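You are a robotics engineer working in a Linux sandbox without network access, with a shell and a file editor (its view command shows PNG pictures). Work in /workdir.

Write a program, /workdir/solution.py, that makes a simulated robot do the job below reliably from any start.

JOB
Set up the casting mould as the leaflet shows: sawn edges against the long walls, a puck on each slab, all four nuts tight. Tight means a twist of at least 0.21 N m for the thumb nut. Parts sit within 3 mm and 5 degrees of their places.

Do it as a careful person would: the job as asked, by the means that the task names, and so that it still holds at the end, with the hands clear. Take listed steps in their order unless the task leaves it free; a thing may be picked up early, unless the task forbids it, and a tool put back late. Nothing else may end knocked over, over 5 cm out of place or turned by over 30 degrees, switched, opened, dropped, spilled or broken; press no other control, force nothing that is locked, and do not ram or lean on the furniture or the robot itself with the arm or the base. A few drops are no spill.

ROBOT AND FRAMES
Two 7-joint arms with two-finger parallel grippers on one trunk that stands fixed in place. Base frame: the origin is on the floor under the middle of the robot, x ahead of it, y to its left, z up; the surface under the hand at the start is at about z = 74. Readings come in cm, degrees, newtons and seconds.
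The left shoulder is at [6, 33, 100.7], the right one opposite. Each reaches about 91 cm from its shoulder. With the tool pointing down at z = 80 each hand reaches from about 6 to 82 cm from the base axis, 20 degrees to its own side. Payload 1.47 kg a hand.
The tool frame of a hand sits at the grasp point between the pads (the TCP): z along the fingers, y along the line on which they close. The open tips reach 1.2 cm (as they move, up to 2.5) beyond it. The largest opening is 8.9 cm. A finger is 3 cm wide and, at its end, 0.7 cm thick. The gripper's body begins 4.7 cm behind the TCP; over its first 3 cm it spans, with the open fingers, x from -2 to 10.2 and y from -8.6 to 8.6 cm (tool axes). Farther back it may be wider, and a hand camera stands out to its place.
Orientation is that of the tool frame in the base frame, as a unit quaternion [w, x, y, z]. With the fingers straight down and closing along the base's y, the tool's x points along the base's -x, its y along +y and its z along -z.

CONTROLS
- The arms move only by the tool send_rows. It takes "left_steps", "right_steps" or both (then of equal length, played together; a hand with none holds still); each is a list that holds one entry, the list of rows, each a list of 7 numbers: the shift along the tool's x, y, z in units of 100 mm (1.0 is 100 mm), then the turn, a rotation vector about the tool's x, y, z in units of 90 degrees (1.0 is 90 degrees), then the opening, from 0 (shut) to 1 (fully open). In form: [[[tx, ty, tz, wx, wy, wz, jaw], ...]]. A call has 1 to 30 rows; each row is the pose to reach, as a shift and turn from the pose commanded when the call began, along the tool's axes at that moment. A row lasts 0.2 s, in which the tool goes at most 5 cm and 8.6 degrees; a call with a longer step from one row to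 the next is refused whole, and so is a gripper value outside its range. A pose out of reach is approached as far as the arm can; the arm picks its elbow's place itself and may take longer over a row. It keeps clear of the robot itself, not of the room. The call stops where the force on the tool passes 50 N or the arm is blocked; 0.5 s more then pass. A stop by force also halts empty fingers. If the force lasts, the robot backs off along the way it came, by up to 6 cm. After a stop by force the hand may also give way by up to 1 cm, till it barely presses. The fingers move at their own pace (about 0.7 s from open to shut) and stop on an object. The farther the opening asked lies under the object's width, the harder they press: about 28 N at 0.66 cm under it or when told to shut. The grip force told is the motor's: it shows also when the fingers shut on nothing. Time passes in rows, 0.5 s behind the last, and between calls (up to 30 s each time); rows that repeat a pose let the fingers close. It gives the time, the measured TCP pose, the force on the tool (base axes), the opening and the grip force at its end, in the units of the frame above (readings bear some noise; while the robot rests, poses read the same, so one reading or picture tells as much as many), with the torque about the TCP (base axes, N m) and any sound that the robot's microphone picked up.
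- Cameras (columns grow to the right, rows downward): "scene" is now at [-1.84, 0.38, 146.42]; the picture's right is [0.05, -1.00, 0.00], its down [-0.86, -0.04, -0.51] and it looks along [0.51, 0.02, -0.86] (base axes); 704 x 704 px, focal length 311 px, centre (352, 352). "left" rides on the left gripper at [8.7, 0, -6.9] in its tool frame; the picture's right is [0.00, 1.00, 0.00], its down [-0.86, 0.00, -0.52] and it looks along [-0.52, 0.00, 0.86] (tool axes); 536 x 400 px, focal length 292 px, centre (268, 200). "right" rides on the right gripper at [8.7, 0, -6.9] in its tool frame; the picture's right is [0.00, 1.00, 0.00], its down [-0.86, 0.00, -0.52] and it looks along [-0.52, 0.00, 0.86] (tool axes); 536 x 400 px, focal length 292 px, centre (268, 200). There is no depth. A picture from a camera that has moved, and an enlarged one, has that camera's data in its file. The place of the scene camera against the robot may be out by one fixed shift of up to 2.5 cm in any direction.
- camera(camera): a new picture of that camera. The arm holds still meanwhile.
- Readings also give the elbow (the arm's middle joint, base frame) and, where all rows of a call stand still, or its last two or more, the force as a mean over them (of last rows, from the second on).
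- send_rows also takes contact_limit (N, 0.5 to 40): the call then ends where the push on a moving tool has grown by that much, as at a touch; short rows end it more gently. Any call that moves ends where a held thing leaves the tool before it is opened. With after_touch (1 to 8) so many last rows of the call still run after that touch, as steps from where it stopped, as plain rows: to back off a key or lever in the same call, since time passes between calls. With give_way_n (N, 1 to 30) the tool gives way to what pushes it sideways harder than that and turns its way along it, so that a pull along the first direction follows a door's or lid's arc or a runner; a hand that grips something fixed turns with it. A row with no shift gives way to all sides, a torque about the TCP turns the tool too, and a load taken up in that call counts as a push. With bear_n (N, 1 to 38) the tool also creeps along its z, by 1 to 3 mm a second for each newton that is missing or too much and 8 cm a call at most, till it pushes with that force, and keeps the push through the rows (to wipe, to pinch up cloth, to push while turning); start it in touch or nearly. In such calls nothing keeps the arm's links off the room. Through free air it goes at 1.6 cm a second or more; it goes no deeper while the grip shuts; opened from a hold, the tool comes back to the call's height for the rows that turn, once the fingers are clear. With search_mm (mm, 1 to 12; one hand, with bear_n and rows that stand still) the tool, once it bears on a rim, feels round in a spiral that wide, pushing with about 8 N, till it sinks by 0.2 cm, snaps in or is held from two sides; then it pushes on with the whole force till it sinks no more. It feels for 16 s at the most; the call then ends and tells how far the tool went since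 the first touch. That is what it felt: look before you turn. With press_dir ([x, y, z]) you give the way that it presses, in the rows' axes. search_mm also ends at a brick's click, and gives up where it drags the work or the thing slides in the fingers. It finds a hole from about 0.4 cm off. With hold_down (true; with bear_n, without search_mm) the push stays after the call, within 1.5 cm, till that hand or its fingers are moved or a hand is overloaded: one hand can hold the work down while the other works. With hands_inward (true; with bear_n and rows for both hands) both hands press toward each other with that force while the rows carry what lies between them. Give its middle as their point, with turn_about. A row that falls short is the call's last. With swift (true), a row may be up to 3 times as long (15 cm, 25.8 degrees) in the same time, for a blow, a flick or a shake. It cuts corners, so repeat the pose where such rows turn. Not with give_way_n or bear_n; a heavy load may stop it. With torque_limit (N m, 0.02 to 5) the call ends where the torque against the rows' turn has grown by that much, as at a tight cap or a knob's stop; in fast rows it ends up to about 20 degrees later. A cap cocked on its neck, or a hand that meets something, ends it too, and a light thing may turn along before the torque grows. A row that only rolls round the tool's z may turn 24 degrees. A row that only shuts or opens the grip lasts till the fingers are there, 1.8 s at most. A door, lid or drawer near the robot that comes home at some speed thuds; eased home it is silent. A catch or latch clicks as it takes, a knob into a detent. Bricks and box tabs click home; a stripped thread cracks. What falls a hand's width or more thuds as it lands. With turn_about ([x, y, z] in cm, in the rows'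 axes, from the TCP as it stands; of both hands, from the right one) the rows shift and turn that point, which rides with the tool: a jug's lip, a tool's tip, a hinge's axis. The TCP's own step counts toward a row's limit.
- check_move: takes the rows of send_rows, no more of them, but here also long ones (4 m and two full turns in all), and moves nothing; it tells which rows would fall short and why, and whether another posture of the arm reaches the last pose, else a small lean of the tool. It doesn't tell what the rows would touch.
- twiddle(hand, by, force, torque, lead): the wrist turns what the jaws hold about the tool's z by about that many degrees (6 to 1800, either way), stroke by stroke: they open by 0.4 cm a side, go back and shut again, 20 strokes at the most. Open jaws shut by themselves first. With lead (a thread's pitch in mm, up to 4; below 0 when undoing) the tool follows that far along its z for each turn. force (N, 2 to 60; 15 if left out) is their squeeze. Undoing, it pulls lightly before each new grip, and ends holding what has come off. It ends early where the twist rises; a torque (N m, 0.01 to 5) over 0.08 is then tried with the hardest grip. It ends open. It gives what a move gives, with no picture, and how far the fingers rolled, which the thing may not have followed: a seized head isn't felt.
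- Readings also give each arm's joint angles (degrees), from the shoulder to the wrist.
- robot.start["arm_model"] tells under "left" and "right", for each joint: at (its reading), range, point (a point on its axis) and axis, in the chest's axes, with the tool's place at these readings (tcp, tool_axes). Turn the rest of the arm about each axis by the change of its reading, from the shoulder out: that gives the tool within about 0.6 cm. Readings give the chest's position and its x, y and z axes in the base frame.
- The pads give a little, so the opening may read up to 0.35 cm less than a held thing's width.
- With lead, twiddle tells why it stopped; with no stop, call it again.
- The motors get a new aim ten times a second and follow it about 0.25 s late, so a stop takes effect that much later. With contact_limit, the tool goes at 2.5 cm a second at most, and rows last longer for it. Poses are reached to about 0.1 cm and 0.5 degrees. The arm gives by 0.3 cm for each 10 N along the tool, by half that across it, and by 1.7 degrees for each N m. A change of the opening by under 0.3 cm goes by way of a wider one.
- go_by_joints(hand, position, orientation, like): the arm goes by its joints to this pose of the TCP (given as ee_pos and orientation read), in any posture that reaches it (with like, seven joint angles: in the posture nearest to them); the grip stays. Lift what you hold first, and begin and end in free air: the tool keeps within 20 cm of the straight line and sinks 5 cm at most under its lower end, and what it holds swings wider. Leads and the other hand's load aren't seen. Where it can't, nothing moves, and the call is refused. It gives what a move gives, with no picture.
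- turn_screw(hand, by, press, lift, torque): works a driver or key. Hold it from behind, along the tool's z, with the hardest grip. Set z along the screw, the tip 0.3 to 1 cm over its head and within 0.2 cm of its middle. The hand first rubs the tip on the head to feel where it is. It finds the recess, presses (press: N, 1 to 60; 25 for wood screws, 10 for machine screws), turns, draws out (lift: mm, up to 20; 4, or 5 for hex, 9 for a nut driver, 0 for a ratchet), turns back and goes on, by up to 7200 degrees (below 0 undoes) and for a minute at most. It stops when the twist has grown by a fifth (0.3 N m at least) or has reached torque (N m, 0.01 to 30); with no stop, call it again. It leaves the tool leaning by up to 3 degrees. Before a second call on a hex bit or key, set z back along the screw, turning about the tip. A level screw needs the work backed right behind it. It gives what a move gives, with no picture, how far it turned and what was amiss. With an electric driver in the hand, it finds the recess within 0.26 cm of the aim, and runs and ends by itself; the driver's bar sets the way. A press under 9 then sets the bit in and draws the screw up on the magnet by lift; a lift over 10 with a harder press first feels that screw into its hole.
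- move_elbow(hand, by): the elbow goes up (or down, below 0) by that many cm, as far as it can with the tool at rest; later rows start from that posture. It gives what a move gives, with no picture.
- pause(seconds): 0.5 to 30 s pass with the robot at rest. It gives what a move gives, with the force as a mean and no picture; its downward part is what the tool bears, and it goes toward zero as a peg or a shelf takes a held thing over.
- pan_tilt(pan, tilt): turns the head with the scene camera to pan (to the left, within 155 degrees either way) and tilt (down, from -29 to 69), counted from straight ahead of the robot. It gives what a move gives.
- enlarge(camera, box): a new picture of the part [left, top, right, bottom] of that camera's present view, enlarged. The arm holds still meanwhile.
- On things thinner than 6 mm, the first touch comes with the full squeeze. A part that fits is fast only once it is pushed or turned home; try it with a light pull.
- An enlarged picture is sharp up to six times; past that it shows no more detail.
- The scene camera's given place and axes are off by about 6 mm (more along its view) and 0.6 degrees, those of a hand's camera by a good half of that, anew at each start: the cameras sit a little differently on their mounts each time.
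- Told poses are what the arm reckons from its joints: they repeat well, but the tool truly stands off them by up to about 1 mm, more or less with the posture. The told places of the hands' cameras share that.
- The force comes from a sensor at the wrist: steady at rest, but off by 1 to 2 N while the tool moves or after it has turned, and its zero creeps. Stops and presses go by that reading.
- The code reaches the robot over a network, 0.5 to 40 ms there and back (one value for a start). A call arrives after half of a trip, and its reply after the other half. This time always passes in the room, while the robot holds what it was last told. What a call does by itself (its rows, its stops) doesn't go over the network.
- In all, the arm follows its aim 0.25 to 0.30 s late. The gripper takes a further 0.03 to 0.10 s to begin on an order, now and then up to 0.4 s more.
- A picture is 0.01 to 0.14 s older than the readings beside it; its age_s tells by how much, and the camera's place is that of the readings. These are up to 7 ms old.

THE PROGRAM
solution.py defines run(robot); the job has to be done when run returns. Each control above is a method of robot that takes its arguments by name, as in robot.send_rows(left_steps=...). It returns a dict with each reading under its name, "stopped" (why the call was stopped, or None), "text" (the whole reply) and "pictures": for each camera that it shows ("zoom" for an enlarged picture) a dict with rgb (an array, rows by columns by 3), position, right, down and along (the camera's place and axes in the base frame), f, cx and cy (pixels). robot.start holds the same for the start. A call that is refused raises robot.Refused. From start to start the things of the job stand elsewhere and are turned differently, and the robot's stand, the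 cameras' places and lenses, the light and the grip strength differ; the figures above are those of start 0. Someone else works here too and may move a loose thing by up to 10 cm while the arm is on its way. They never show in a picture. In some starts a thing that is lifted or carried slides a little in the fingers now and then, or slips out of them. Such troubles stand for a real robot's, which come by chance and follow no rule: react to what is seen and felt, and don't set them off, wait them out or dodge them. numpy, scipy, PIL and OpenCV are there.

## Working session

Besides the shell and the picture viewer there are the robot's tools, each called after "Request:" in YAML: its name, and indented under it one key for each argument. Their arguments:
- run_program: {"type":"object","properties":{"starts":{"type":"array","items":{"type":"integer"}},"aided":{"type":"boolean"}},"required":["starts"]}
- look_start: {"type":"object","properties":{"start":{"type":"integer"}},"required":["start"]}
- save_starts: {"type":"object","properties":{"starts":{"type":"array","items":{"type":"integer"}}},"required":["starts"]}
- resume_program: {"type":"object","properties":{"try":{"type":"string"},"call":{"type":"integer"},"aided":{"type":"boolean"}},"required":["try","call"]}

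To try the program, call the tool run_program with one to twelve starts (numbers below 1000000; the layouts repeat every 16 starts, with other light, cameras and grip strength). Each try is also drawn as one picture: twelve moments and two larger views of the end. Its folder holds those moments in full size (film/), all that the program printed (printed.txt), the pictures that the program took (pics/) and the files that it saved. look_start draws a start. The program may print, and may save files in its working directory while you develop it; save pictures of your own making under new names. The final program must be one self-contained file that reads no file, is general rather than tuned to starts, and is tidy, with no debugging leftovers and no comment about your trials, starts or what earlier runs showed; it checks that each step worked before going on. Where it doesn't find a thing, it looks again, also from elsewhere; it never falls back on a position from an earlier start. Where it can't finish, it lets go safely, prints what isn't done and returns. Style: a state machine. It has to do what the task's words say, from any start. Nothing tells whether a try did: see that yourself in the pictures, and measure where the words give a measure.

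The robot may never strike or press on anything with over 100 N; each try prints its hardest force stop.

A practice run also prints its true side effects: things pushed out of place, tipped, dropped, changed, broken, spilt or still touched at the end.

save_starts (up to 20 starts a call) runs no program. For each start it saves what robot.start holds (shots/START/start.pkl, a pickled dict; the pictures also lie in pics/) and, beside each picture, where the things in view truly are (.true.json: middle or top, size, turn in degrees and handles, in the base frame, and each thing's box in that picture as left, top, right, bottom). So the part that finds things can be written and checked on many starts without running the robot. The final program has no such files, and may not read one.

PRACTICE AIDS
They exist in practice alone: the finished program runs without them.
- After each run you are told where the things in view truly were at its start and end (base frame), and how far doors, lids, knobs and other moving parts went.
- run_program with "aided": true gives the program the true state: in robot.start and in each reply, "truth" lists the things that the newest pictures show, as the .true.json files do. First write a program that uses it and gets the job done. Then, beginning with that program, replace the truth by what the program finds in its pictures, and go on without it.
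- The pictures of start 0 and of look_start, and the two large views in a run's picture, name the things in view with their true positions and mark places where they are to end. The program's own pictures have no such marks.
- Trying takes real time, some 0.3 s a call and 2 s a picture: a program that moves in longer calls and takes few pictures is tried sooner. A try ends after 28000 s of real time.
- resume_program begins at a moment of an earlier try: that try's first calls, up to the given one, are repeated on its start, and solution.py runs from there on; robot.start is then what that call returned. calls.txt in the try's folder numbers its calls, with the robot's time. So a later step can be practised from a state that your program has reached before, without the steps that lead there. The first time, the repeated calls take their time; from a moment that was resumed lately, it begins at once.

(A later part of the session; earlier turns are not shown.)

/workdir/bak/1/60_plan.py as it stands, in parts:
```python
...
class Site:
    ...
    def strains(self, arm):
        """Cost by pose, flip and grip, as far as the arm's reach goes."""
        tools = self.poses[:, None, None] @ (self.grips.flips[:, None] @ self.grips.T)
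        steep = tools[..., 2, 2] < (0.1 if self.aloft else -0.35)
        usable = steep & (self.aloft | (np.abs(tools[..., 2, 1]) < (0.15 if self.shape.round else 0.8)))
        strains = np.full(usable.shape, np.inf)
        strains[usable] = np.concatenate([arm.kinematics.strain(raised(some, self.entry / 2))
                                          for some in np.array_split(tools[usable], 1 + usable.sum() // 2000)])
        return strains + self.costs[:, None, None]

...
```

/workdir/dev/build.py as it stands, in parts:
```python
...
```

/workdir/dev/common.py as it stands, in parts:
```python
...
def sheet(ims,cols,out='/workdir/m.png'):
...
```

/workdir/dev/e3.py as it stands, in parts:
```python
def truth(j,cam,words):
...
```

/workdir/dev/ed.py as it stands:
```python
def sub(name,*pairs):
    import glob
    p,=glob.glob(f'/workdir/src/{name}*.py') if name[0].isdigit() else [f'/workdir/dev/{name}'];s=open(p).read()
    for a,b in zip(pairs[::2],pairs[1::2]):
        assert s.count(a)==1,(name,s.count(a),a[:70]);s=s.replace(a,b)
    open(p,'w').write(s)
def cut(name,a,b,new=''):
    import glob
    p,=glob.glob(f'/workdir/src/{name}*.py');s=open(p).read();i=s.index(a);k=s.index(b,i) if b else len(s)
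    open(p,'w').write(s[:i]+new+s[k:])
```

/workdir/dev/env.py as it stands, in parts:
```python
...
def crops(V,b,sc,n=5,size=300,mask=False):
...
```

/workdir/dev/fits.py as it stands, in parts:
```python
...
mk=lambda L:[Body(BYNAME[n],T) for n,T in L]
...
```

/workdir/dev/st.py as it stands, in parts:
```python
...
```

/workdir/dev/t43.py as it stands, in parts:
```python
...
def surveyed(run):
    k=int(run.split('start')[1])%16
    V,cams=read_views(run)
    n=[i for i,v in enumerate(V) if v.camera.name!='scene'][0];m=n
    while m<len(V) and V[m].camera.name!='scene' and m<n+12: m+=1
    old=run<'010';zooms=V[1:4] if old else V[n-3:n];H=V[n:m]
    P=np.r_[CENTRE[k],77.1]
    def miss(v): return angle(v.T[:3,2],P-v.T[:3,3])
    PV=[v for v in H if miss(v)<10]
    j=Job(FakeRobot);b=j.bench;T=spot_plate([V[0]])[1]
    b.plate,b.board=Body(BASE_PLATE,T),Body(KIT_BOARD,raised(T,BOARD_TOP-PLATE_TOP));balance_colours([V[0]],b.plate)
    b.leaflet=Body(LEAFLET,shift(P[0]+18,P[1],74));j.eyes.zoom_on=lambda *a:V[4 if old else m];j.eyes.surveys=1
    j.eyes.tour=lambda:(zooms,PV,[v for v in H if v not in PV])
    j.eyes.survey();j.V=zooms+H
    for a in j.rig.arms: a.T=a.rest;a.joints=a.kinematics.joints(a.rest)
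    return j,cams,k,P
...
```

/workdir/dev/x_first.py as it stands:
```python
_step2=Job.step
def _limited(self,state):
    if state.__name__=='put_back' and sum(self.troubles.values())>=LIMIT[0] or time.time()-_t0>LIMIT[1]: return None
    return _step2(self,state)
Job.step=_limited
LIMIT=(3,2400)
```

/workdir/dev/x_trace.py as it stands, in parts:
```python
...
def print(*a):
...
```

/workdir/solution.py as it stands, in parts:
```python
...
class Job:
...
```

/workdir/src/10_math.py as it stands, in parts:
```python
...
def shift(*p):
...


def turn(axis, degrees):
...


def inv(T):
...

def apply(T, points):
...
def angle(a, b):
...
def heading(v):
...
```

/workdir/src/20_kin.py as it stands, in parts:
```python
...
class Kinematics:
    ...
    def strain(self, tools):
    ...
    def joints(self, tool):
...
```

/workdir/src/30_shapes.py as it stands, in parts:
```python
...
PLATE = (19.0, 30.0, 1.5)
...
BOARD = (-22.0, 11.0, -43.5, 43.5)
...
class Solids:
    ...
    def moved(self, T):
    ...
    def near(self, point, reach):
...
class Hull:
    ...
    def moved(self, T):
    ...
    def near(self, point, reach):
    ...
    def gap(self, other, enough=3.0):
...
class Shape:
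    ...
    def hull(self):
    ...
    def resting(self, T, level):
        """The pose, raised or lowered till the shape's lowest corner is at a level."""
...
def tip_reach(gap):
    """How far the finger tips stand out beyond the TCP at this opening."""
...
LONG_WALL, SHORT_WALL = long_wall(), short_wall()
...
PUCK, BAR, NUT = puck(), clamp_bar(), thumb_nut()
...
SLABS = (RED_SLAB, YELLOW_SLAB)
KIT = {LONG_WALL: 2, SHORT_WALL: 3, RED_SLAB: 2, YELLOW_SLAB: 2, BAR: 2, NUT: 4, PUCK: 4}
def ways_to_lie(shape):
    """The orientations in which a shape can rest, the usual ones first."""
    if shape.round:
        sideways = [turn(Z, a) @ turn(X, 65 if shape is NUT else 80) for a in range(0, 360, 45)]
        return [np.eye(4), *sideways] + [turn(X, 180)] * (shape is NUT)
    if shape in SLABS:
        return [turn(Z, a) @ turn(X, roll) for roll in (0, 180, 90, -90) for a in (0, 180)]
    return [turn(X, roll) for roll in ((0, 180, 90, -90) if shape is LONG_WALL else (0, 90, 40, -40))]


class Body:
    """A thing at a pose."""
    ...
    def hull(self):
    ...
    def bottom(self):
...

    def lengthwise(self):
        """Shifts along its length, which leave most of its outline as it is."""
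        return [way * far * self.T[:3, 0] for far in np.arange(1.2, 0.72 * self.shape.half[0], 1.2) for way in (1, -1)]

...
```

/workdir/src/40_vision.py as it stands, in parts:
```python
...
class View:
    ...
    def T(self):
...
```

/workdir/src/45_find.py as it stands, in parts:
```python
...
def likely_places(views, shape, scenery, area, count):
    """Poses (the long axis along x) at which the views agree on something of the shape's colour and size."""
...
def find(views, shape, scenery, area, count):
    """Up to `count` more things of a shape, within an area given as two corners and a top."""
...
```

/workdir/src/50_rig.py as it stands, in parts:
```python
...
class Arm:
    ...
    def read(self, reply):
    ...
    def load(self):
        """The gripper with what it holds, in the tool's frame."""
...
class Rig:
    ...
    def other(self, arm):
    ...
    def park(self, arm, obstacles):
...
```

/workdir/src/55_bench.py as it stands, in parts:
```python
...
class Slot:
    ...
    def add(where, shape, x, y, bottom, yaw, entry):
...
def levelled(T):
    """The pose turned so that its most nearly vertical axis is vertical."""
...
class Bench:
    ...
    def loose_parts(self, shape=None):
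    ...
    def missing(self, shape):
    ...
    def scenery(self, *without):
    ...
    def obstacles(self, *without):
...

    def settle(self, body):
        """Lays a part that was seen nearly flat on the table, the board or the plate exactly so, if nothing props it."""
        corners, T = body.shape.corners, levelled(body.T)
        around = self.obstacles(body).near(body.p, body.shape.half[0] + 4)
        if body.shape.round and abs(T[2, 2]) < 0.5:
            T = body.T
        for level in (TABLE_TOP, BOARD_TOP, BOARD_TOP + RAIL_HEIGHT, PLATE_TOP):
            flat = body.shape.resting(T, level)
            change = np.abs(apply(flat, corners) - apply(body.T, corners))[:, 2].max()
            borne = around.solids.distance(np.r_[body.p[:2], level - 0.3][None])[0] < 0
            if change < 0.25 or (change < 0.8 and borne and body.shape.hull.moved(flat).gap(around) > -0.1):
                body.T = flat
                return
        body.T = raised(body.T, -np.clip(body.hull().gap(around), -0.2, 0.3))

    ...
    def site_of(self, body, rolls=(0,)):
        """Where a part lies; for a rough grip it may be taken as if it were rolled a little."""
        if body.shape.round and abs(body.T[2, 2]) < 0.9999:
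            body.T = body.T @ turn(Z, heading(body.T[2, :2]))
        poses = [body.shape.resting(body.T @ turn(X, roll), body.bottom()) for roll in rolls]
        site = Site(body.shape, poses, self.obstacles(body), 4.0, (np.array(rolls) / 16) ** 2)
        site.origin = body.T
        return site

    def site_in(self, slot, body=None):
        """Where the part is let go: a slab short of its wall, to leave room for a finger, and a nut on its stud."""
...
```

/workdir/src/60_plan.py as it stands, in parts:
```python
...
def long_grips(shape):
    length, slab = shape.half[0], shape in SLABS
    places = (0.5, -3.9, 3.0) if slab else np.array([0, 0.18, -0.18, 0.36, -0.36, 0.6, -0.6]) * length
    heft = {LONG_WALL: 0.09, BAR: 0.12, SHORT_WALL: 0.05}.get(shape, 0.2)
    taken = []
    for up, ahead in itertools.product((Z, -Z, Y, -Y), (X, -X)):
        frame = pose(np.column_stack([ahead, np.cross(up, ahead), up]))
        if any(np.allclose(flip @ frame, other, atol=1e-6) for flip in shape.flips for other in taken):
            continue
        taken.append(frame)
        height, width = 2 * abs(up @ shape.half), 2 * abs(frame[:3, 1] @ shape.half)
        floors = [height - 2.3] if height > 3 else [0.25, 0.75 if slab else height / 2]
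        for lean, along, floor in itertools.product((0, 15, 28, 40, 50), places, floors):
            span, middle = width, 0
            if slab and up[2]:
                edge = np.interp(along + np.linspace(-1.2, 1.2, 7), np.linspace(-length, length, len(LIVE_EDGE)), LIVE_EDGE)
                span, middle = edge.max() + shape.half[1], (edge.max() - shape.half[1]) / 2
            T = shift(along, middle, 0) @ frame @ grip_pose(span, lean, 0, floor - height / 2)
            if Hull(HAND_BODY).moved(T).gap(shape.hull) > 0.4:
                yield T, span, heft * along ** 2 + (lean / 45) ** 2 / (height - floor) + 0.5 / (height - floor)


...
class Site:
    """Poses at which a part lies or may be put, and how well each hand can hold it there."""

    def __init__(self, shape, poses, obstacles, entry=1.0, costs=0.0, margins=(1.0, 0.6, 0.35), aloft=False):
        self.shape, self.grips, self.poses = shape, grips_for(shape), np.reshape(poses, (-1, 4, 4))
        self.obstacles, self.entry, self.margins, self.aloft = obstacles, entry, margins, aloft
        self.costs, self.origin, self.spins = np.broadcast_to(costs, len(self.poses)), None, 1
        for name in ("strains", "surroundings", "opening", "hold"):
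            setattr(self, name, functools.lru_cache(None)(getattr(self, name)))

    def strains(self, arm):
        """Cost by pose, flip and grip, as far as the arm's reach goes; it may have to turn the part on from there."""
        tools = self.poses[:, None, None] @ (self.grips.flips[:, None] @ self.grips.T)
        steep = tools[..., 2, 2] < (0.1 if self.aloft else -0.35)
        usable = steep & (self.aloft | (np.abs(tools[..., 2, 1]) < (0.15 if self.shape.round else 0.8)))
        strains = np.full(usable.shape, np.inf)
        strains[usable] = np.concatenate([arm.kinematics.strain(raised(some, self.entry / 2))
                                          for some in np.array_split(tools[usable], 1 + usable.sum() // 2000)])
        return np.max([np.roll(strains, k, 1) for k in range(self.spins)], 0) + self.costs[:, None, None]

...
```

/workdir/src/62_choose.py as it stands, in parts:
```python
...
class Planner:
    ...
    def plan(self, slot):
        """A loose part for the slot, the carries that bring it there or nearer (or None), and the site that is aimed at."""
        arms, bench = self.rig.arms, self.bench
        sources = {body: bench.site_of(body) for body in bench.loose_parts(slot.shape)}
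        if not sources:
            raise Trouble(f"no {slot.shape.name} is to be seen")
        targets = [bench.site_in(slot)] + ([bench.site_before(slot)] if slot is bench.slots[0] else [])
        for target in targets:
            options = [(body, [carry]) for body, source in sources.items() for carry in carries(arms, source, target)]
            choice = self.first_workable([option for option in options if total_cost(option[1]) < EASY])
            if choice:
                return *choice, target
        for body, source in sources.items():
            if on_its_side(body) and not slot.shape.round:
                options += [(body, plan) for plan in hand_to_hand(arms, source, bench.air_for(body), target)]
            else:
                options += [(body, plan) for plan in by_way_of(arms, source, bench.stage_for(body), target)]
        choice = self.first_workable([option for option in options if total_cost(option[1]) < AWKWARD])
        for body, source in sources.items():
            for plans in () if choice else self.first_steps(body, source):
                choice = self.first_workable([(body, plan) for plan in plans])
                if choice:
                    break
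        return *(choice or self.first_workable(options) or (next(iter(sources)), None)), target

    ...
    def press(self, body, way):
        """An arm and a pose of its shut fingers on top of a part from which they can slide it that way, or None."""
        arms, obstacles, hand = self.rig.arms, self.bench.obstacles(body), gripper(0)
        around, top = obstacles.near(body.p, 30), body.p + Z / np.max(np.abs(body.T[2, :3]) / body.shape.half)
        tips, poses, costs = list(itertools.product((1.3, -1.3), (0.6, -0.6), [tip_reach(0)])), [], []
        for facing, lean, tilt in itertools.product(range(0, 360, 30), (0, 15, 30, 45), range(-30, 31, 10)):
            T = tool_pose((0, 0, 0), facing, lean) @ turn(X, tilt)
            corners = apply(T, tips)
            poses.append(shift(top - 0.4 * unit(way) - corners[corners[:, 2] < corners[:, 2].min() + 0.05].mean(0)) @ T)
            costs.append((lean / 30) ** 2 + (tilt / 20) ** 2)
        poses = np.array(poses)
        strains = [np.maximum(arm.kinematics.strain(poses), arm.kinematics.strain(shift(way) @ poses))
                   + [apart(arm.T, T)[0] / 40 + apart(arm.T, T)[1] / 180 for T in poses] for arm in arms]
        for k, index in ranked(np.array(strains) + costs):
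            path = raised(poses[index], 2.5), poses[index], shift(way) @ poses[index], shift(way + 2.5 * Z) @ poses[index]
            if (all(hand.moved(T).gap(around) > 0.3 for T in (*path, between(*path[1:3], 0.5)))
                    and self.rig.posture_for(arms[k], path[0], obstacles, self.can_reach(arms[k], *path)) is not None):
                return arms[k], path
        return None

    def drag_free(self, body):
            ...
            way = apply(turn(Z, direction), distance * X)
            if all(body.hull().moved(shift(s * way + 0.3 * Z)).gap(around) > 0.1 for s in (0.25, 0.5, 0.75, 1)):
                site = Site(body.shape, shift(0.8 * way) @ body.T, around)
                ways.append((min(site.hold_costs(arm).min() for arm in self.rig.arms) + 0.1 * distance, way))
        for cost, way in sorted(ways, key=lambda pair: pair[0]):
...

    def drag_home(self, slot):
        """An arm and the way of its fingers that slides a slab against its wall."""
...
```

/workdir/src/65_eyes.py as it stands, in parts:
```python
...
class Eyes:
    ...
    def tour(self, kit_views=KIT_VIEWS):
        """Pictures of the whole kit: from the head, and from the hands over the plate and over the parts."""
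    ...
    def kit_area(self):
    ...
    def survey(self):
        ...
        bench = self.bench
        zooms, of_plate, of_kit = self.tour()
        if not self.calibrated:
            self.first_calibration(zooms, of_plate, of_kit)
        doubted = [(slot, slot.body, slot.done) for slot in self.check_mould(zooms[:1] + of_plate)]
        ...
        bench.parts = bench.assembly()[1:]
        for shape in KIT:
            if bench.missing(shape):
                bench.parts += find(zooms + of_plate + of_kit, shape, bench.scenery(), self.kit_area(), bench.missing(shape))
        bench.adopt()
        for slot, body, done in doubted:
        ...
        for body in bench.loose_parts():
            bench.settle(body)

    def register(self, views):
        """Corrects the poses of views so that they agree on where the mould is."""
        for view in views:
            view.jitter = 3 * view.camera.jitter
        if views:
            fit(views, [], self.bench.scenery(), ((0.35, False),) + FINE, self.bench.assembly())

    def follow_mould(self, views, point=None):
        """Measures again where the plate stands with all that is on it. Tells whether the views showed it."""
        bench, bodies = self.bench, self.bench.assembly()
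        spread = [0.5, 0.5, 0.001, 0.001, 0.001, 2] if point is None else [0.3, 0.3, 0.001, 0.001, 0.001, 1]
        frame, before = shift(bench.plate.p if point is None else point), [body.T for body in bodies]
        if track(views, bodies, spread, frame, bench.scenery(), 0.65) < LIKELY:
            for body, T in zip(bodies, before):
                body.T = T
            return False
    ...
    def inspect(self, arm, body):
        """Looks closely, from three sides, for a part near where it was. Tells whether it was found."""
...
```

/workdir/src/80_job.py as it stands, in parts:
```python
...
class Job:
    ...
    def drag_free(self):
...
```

```bash
cd /workdir/dev && python3 - <<'E'
from ed import *
sub('30','''    def lengthwise(self):''','''    def top(self):
        """The point of its surface above its middle."""
        return self.p + Z / np.max(np.abs(self.T[2, :3]) / self.shape.half)

    def lengthwise(self):''')
sub('62','''        around, top = obstacles.near(body.p, 30), body.p + Z / np.max(np.abs(body.T[2, :3]) / body.shape.half)
''','''        around, top = obstacles.near(body.p, 30), body.top()
''','''            if all(body.hull().moved(shift(s * way + 0.3 * Z)).gap(around) > 0.1 for s in (0.25, 0.5, 0.75, 1)):
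''','''            if (self.bench.is_near_board(body.p + way)
                    and all(body.hull().moved(shift(s * way + 0.3 * Z)).gap(around) > 0.1 for s in (0.25, 0.5, 0.75, 1))):
''','''        sources = {body: bench.site_of(body) for body in bench.loose_parts(slot.shape)}
''','''        parts = bench.loose_parts(slot.shape)
        sources = {body: bench.site_of(body) for body in [b for b in parts if bench.is_over_plate(b.p)] or parts}
''')
sub('55','''    def settle(self, body):''','''    def is_over_plate(self, point):
        return np.all(np.abs(apply(inv(self.plate.T), point)[:2]) < np.array(PLATE[:2]) / 2)

    def is_near_board(self, point):
        """Whether a point is so near the board that there is surely some table under it."""
        x, y, _ = apply(inv(self.board.T), point)
        return BOARD[0] - 2 < x < BOARD[1] + 4.7 and BOARD[2] - 4.7 < y < BOARD[3] + 4.7

    def settle(self, body):''','''        site.origin = body.T
        return site

    def site_in''','''        site.origin, site.ceiling = body.T, body.top()[2] - 0.4 if len(rolls) > 1 else np.inf
        return site

    def site_in''')
sub('60','''        self.costs, self.origin, self.spins = np.broadcast_to(costs, len(self.poses)), None, 1
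''','''        self.costs, self.origin, self.spins, self.ceiling = np.broadcast_to(costs, len(self.poses)), None, 1, np.inf
''','''        steep = tools[..., 2, 2] < (0.1 if self.aloft else -0.35)
        usable = steep & (self.aloft | (np.abs(tools[..., 2, 1]) < (0.15 if self.shape.round else 0.8)))
''','''        x_rise, y_rise, z_rise, level = np.moveaxis(tools[..., 2, :], -1, 0)
        upper_tip = level + tip_reach(self.grips.width) * z_rise + self.grips.width / 2 * np.abs(y_rise) - np.abs(x_rise)
        usable = (z_rise < (0.1 if self.aloft else -0.35)) & (upper_tip < self.ceiling)
        usable &= self.aloft | (np.abs(y_rise) < (0.15 if self.shape.round else 0.8))
''','''"""Poses at which a part lies or may be put, and how well each hand can hold it there."""''',
'''"""Poses at which a part lies or may be put, and how well each hand can hold it there.

    `origin` is the pose that the poses were derived from, `spins` how many steps the hand has to turn the part on,
    and `ceiling` the level that both finger tips have to get under.
    """''','''"""Cost by pose, flip and grip, as far as the arm's reach goes; it may have to turn the part on from there."""''',
'''"""Cost by pose, flip and grip, as far as the arm's reach goes."""''',
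'''        floors = [height - 2.3] if height > 3 else [0.25, 0.75 if slab else height / 2]
''','''        depths = (2.3, 1.3) if shape is SHORT_WALL else (2.3,)
        floors = height - np.array(depths) if height > 3 else [0.25, 0.75 if slab else height / 2]
''')
sub('65','''        for shape in KIT:
            if bench.missing(shape):
                bench.parts += find(zooms + of_plate + of_kit, shape, bench.scenery(), self.kit_area(), bench.missing(shape))
''','''        for shape in filter(bench.missing, KIT):
            bench.parts += find(views, shape, bench.scenery(), self.kit_area(), bench.missing(shape))
''','''        zooms, of_plate, of_kit = self.tour()
''','''        zooms, of_plate, of_kit = self.tour()
        views = zooms + of_plate + of_kit
''','''            bench.settle(body)

    def register''','''            bench.settle(body)
        self.clear_up_doubts(views)

    def clear_up_doubts(self, views):
        """Looks closely at parts that fitted poorly, and at the likeliest places of those that are missing."""
        rig, bench = self.rig, self.bench
        guesses = (Body(shape, place) for shape in filter(bench.missing, KIT)
                   for place in likely_places(views, shape, bench.scenery(), self.kit_area(), bench.missing(shape) + 1)
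                   if bench.missing(shape))
        for body in itertools.chain([b for b in bench.loose_parts() if b.score < 0.68], guesses):
            arm = rig.left if body.p[1] > 0 else rig.right
            bench.parts = [b for b in bench.parts if b is not body] + [body]
            rig.park(rig.other(arm), bench.obstacles())
            if not self.inspect(arm, body):
                bench.parts.remove(body)

    def register''')
E
cat > t19.py <<'E'
exec(open('/workdir/dev/st.py').read())
from multiprocessing import Pool
R=pickle.load(open('found2.pkl','rb'))
def setup(k):
    run=max([r for r in R if int(r.split('start')[1])%16==k],key=lambda r:len(R[r]))
    B=mk(R[run]);b=Bench();_,b.board,b.leaflet,b.plate,*b.parts=B
    rig=Rig(FakeRobot)
    for a in rig.arms: a.T=a.rest;a.joints=a.kinematics.joints(a.rest)
    return rig,b,Planner(rig,b)
def one(k):
    rig,b,P=setup(k);out=[];t0=time.time()
    for i,slot in enumerate(b.slots):
        if not b.loose_parts(slot.shape): body=Body(slot.shape,b.plate.T@slot.T);b.parts.append(body);slot.body=body;continue
        for step in range(4):
            t=time.time()
            try: body,plan,target=P.plan(slot)
            except Trouble as e: out.append(f'[{i} FAIL]');body=b.loose_parts(slot.shape)[0];break
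            if not plan:
                try: a,path=P.drag_free(body);way=(path[2]-path[1])[:3,3];body.T=shift(way)@body.T;out.append(f'[{i} drag {way.round(1)}]');continue
                except Trouble: out.append(f'[{i} FAIL]');break
            if plan[-1].put.site.origin is None or len(plan)>1 or plan[0].cost>4.5 or len(sys.argv)==2: out.append(f'[{i} '+' + '.join(map(desc,plan))+']')
            if plan[-1].put.site is target: break
            U=plan[-1].put.part;body.T=body.shape.resting(levelled(U),Body(body.shape,U).bottom())
        slot.body=body
        if slot.shape in SLABS:
            body.T=b.plate.T@slot.T@shift(0,2,0)
            try: a,path=P.drag_home(slot);s=a.kinematics.strain(path[2])[0]
            except Trouble: s=99
            if s>3: out.append(f'[{i} push {s:.1f}]')
        body.T=b.plate.T@slot.T
    print(k,f'{time.time()-t0:.0f}s',*out,flush=True)
if __name__=='__main__': Pool(2).map(one,[int(a) for a in sys.argv[1:]] or range(16),1)
E
export OMP_NUM_THREADS=1 OPENBLAS_NUM_THREADS=1; timeout 570 python3 t19.py 2 7 11 12 1 9 2>&1 | tail -40
```

```text
2 29s [0 l:0/15>-90/15 s0 $0.7] [4 drag [ 0.  -2.5  0. ]] [4 r:-1/0>A115/0 s-1 $0.7 + l:A-37/90>0/28 s-3 $0.8] [12 FAIL]
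7 29s [0 l:0/15>-90/15 s0 $1.0] [3 r:-144/10>A115/30 s-1 $0.9 + l:A-52/61>0/15 s-3 $0.6] [4 FAIL] [12 l:2/59>63/18 s2 $3.7]
12 12s [0 l:-0/15>-90/15 s0 $0.8] [12 l:17/60>72/18 s2 $5.1]
11 19s [0 l:-0/15>-90/15 s0 $0.8] [3 r:14/0>A115/30 s-2 $1.1 + l:A-52/61>-0/15 s-2 $0.4] [4 r:85/16>-0/0 s0 $2.6]
1 28s [0 l:0/15>-90/15 s0 $1.0] [2 r:-10/0>80/0 s0 $0.5 + l:-100/15>0/15 s-0 $0.5] [8 r:0/15>-80/15 s0 $0.8 + r:100/28>93/28 s1 $2.2] [14 l:3/17>80/15 s3 $3.7]
9 22s [0 l:-0/28>-90/28 s1 $2.0] [7 r:-0/15>-80/15 s0 $0.7 + l:-80/28>-93/28 s-0 $2.2] [12 l:5/61>27/18 s2 $3.9]
```

```bash
cd /workdir/dev && cat > t44.py <<'E'
exec(open('/workdir/dev/t43.py').read().split("if __name__")[0])
ims=[]
for run,shape in (('014_start2',PUCK),('014_start7',SHORT_WALL)):
    j,cams,k,P=surveyed(run);b=j.bench
    F=[x for x in b.parts if x.shape is shape]
    print([(x.p.round(1),round(heading(x.T[:3,0])),round(angle(x.T[:3,2],Z)),round(float(x.score),2)) for x in F]);print([(t['centre'],t['yaw'],t['tilt']) for t in truth(k) if t['shape'] is shape])
    x=min(F,key=lambda x:x.score if shape is PUCK else x.p[2])
    ims+=crops(j.V,x,b.scenery(),4,260)
sheet(ims,4)
E
export OMP_NUM_THREADS=1 OPENBLAS_NUM_THREADS=1; python3 t44.py
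```

```text
Traceback (most recent call last):
  File "/workdir/src/50_rig.py", line 119, in call
    reply = getattr(self.robot, control)(**arguments)
            ~~~~~~~^^^^^^^^^^^^^^^^^^^^^
AttributeError: type object 'FakeRobot' has no attribute 'go_by_joints'

During handling of the above exception, another exception occurred:

Traceback (most recent call last):
  File "/workdir/dev/t44.py", line 4, in <module>
    j,cams,k,P=surveyed(run);b=j.bench
               ~~~~~~~~^^^^^
  File "<string>", line 16, in surveyed
  File "/workdir/src/65_eyes.py", line 111, in survey
    self.clear_up_doubts(views)
    ~~~~~~~~~~~~~~~~~~~~^^^^^^^
  File "/workdir/src/65_eyes.py", line 122, in clear_up_doubts
    rig.park(rig.other(arm), bench.obstacles())
    ~~~~~~~~^^^^^^^^^^^^^^^^^^^^^^^^^^^^^^^^^^^
  File "/workdir/src/50_rig.py", line 231, in park
    self.travel(arm, arm.rest, obstacles)
    ~~~~~~~~~~~^^^^^^^^^^^^^^^^^^^^^^^^^^
  File "/workdir/src/50_rig.py", line 223, in travel
    if not self.swing(arm, posture, obstacles):
           ~~~~~~~~~~^^^^^^^^^^^^^^^^^^^^^^^^^
  File "/workdir/src/50_rig.py", line 240, in swing
    self.call("go_by_joints", hand=arm.name, position=poses[-1][:3, 3].tolist(), orientation=[w, *xyz],
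    ~~~~~~~~~^^^^^^^^^^^^^^^^^^^^^^^^^^^^^^^^^^^^^^^^^^^^^^^^^^^^^^^^^^^^^^^^^^^^^^^^^^^^^^^^^^^^^^^^^^
  File "/workdir/src/50_rig.py", line 120, in call
    except self.robot.Refused as refusal:
           ^^^^^^^^^^^^^^^^^^
AttributeError: type object 'FakeRobot' has no attribute 'Refused'
```

View /workdir/m.png

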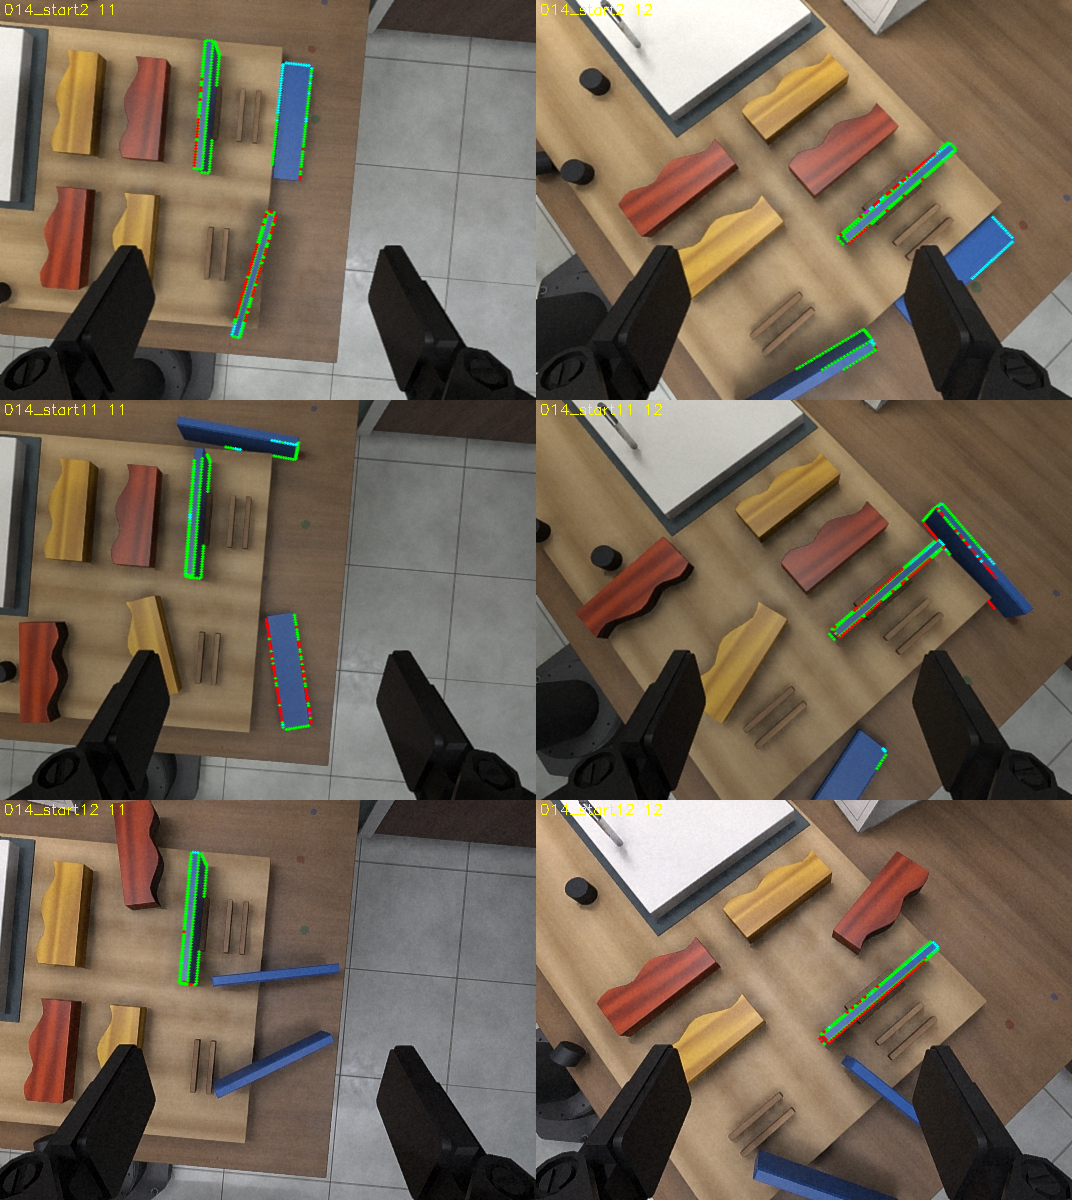

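```bash
cd /workdir/dev && sed -i 's/^    j.eyes.survey();/    j.eyes.clear_up_doubts=lambda v:0;j.eyes.survey();/' t43.py; export OMP_NUM_THREADS=1 OPENBLAS_NUM_THREADS=1; python3 t44.py
```

```text
[(array([57.6,  1. , 76.2]), 0, 0, 0.97), (array([50.8, -6.5, 76.2]), 0, 0, 0.91), (array([47.8,  8.8, 74.8]), 0, 0, 0.85), (array([47.8, -2.4, 75.4]), -178, 63, 0.59)]
[([47.8, 8.7, 74.8], -52.0, 0), ([57.6, 0.9, 76.2], -127.0, 0), ([47.8, -2.4, 75.3], 11.0, 45), ([50.8, -6.5, 76.2], 178.0, 0)]
[(array([ 66.7, -49.9,  75.4]), 35, 98, 0.97), (array([ 46.4, -42.9,  74.5]), 96, 90, 0.95), (array([ 73.4, -38.8,  77.1]), 0, 0, 0.94)]
[([73.5, -38.8, 77.1], -90.0, 0), ([66.9, -49.9, 75.3], -90.0, 98), ([46.6, -42.8, 74.5], 5.0, 90)]
```

View /workdir/m.png

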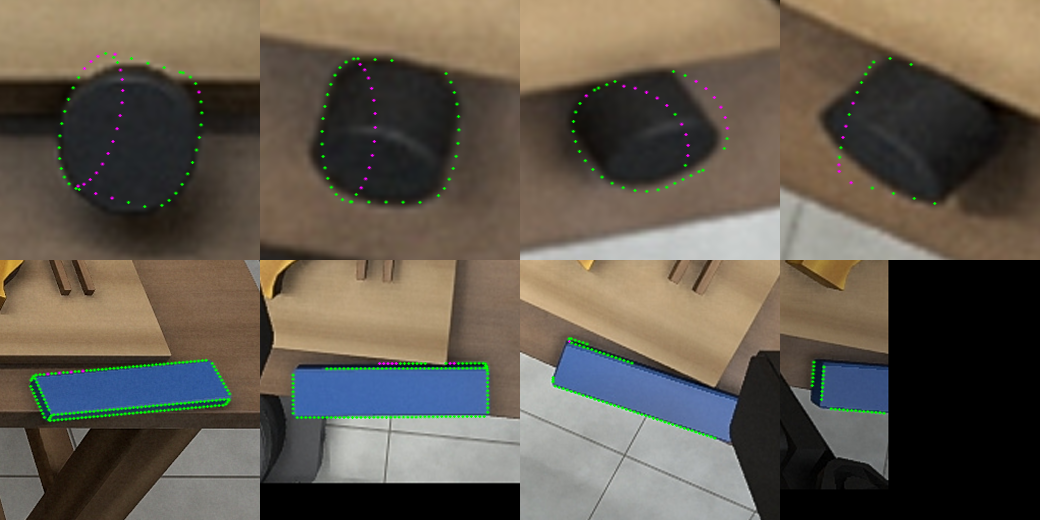

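```bash
cd /workdir/dev && python3 - <<'E'
from ed import *
cut('55','    def is_near_board','    def settle','''    def straying(self, point):
        """How far a point is outside the strip round the board in which there is surely some table under it."""
        at = apply(inv(self.board.T), point)[:2]
        return np.linalg.norm(at - np.clip(at, np.add(BOARD[::2], (-2, -4.7)), np.add(BOARD[1::2], 4.7)))

''')
sub('62','self.bench.is_near_board(body.p + way)','self.bench.straying(body.p + way) < self.bench.straying(body.p) + 0.1')
sub('30','''        sideways = [turn(Z, a) @ turn(X, 65 if shape is NUT else 80) for a in range(0, 360, 45)]
        return [np.eye(4), *sideways] + [turn(X, 180)] * (shape is NUT)
''','''        tilts = {0: 1, 65: 8, 180: 1, 30: 8, 115: 8} if shape is NUT else {0: 1, 90: 4, 45: 8}
        return [turn(Z, 45 * k) @ turn(X, tilt) for tilt, count in tilts.items() for k in range(count)]
''')
E
export OMP_NUM_THREADS=1 OPENBLAS_NUM_THREADS=1; timeout 570 python3 t43.py 2>&1 | awk 'NF>8' 
```

```text
008 16 24s [5. 2.] h1.7 0.80 m0.88 re 74
007 17 27s [-3.  7.] h2.0 0.80 m0.89 th 73[d9.0]
008 18 25s [-4.  2.] h1.8 0.84 m0.91 pu 83[d1.0]
008 22 19s [-3. 13.] h1.9 0.85 m0.89 th 75[d0.4]
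008 25 29s [-0. -6.] h2.7 0.79 m0.89 ye 74 | th 67
008 26 23s [-2. -3.] h1.7 0.75 m0.89 lo 59[d0.9]
008 28 25s [-2.  5.] h2.5 0.78 m0.91 re  MISSING | ye 74
009 29 19s [ 5. 13.] h1.5 0.84 m0.88 sh 97[d0.5] | re 75[d0.3] | pu 91[d0.3]
009 30 22s [-2.  1.] h2.4 0.72 m0.89 sh 97[d0.5] 96[d0.5] 96[d0.8] | re 76[d0.3] 75 | pu  MISSING
014 11 20s [-4.  4.] h1.3 0.84 m0.91 sh 89[d0.3] MISSING | ye 75
014 13 36s [-2.  0.] h2.2 0.82 m0.88 th 72[d9.0]
014 4 24s [1. 4.] h2.0 0.89 m0.92 th 75[d6.4]
```

```bash
cd /workdir/dev; export OMP_NUM_THREADS=1 OPENBLAS_NUM_THREADS=1; timeout 570 python3 t19.py 2>&1 | sed -E 's/\[0 l[^]]*\] //'
```

```text
0 17s [4 r:10/0>A65/90 s-4 $3.3 + l:A-115/0>-180/0 s0 $0.2]
1 29s [2 r:-10/0>80/0 s0 $0.5 + l:-100/15>0/15 s-0 $0.5] [8 r:0/15>-80/15 s0 $0.8 + r:100/28>93/28 s1 $2.2] [14 l:3/17>80/15 s3 $3.7]
2 17s [4 drag [ 0.  -2.5  0. ]] [4 r:-1/0>A115/0 s-1 $0.7 + l:A-37/90>0/28 s-3 $0.8]
4 20s [7 r:97/8>160/0 s-4 $4.4] [7 r:-20/15>-60/15 s0 $0.6 + l:-60/15>-90/15 s0 $1.5] [14 l:4/15>-100/15 s1 $3.7]
3 33s [2 r:-1/0>80/0 s0 $0.5 + l:-100/15>0/15 s-0 $0.6] [12 r:-13/60>-27/18 s2 $3.7]
5 22s [1 l:5/0>A-115/0 s3 $0.9 + r:A65/90>90/0 s-3 $1.2] [4 r:-41/8>A-65/0 s2 $1.0 + l:A-25/90>-0/40 s-4 $1.1]
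6 35s [1 l:-5/15>A130/90 s-3 $1.3 + r:A-65/15>90/15 s3 $0.9] [4 r:9/28>A115/28 s-5 $2.7 + l:A-25/90>0/40 s-4 $1.2] [5 r:-5/0>-80/0 s0 $0.6 + l:-80/28>-93/28 s1 $2.6]
7 38s [3 r:-144/10>A115/30 s-1 $0.9 + l:A-52/61>0/15 s-3 $0.6] [4 drag [ 0.  -4.5  0. ]] [4 r:-84/0>A-65/0 s2 $1.0 + l:A-25/90>0/40 s-4 $1.1] [12 l:3/59>63/18 s2 $3.7]
8 42s [2 r:0/15>160/15 s-0 $0.5 + l:-20/15>0/15 s-0 $0.5] [4 r:-18/15>A-73/33 s2 $1.4 + l:A-40/64>0/28 s-3 $0.8] [5 r:18/0>-80/0 s0 $0.4 + l:-80/28>-93/28 s1 $2.3] [8 r:0/15>-80/15 s0 $0.8 + r:100/28>93/28 s1 $2.2]
9 26s [7 r:-0/15>-80/15 s0 $0.7 + l:-80/28>-93/28 s-0 $2.2] [12 l:5/61>27/18 s2 $3.9]
10 8s [0 l:180/15>-90/15 s0 $2.3]
11 18s [3 r:14/0>A115/30 s-2 $1.1 + l:A-52/61>-0/15 s-2 $0.4] [4 r:85/16>-0/0 s0 $2.6]
12 12s [12 l:17/60>72/18 s2 $5.1]
13 13s [12 l:10/60>27/18 s2 $3.4]
14 13s [4 r:-31/9>A-65/0 s1 $0.7 + l:A-37/90>-0/28 s-3 $0.7]
15 23s [4 r:-25/0>A-65/0 s2 $1.3 + l:A-15/90>-0/50 s-4 $2.3]
```

```bash
cd /workdir && cat > dev/x_onenut.py <<'E'
_tighten=Job.tighten
def tighten(self):
    p=self.bench.board.p
    if self.bench.slots.index(self.slot)-15==(round((p[0]-1)/5)+round((p[1]-2)/5))%4: return _tighten(self)
    self.slot.done=True
    return self.choose
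Job.tighten=tighten
_review=Job.review
def review(self):
    _review(self);return self.report
Job.review=review
LIMIT=(4,3900)
E
cp -r src bak/4; python3 dev/build.py dev/x_first.py dev/x_onenut.py; python3 -m pyflakes solution.py 2>/dev/null | head
```

```text
2912 lines
```

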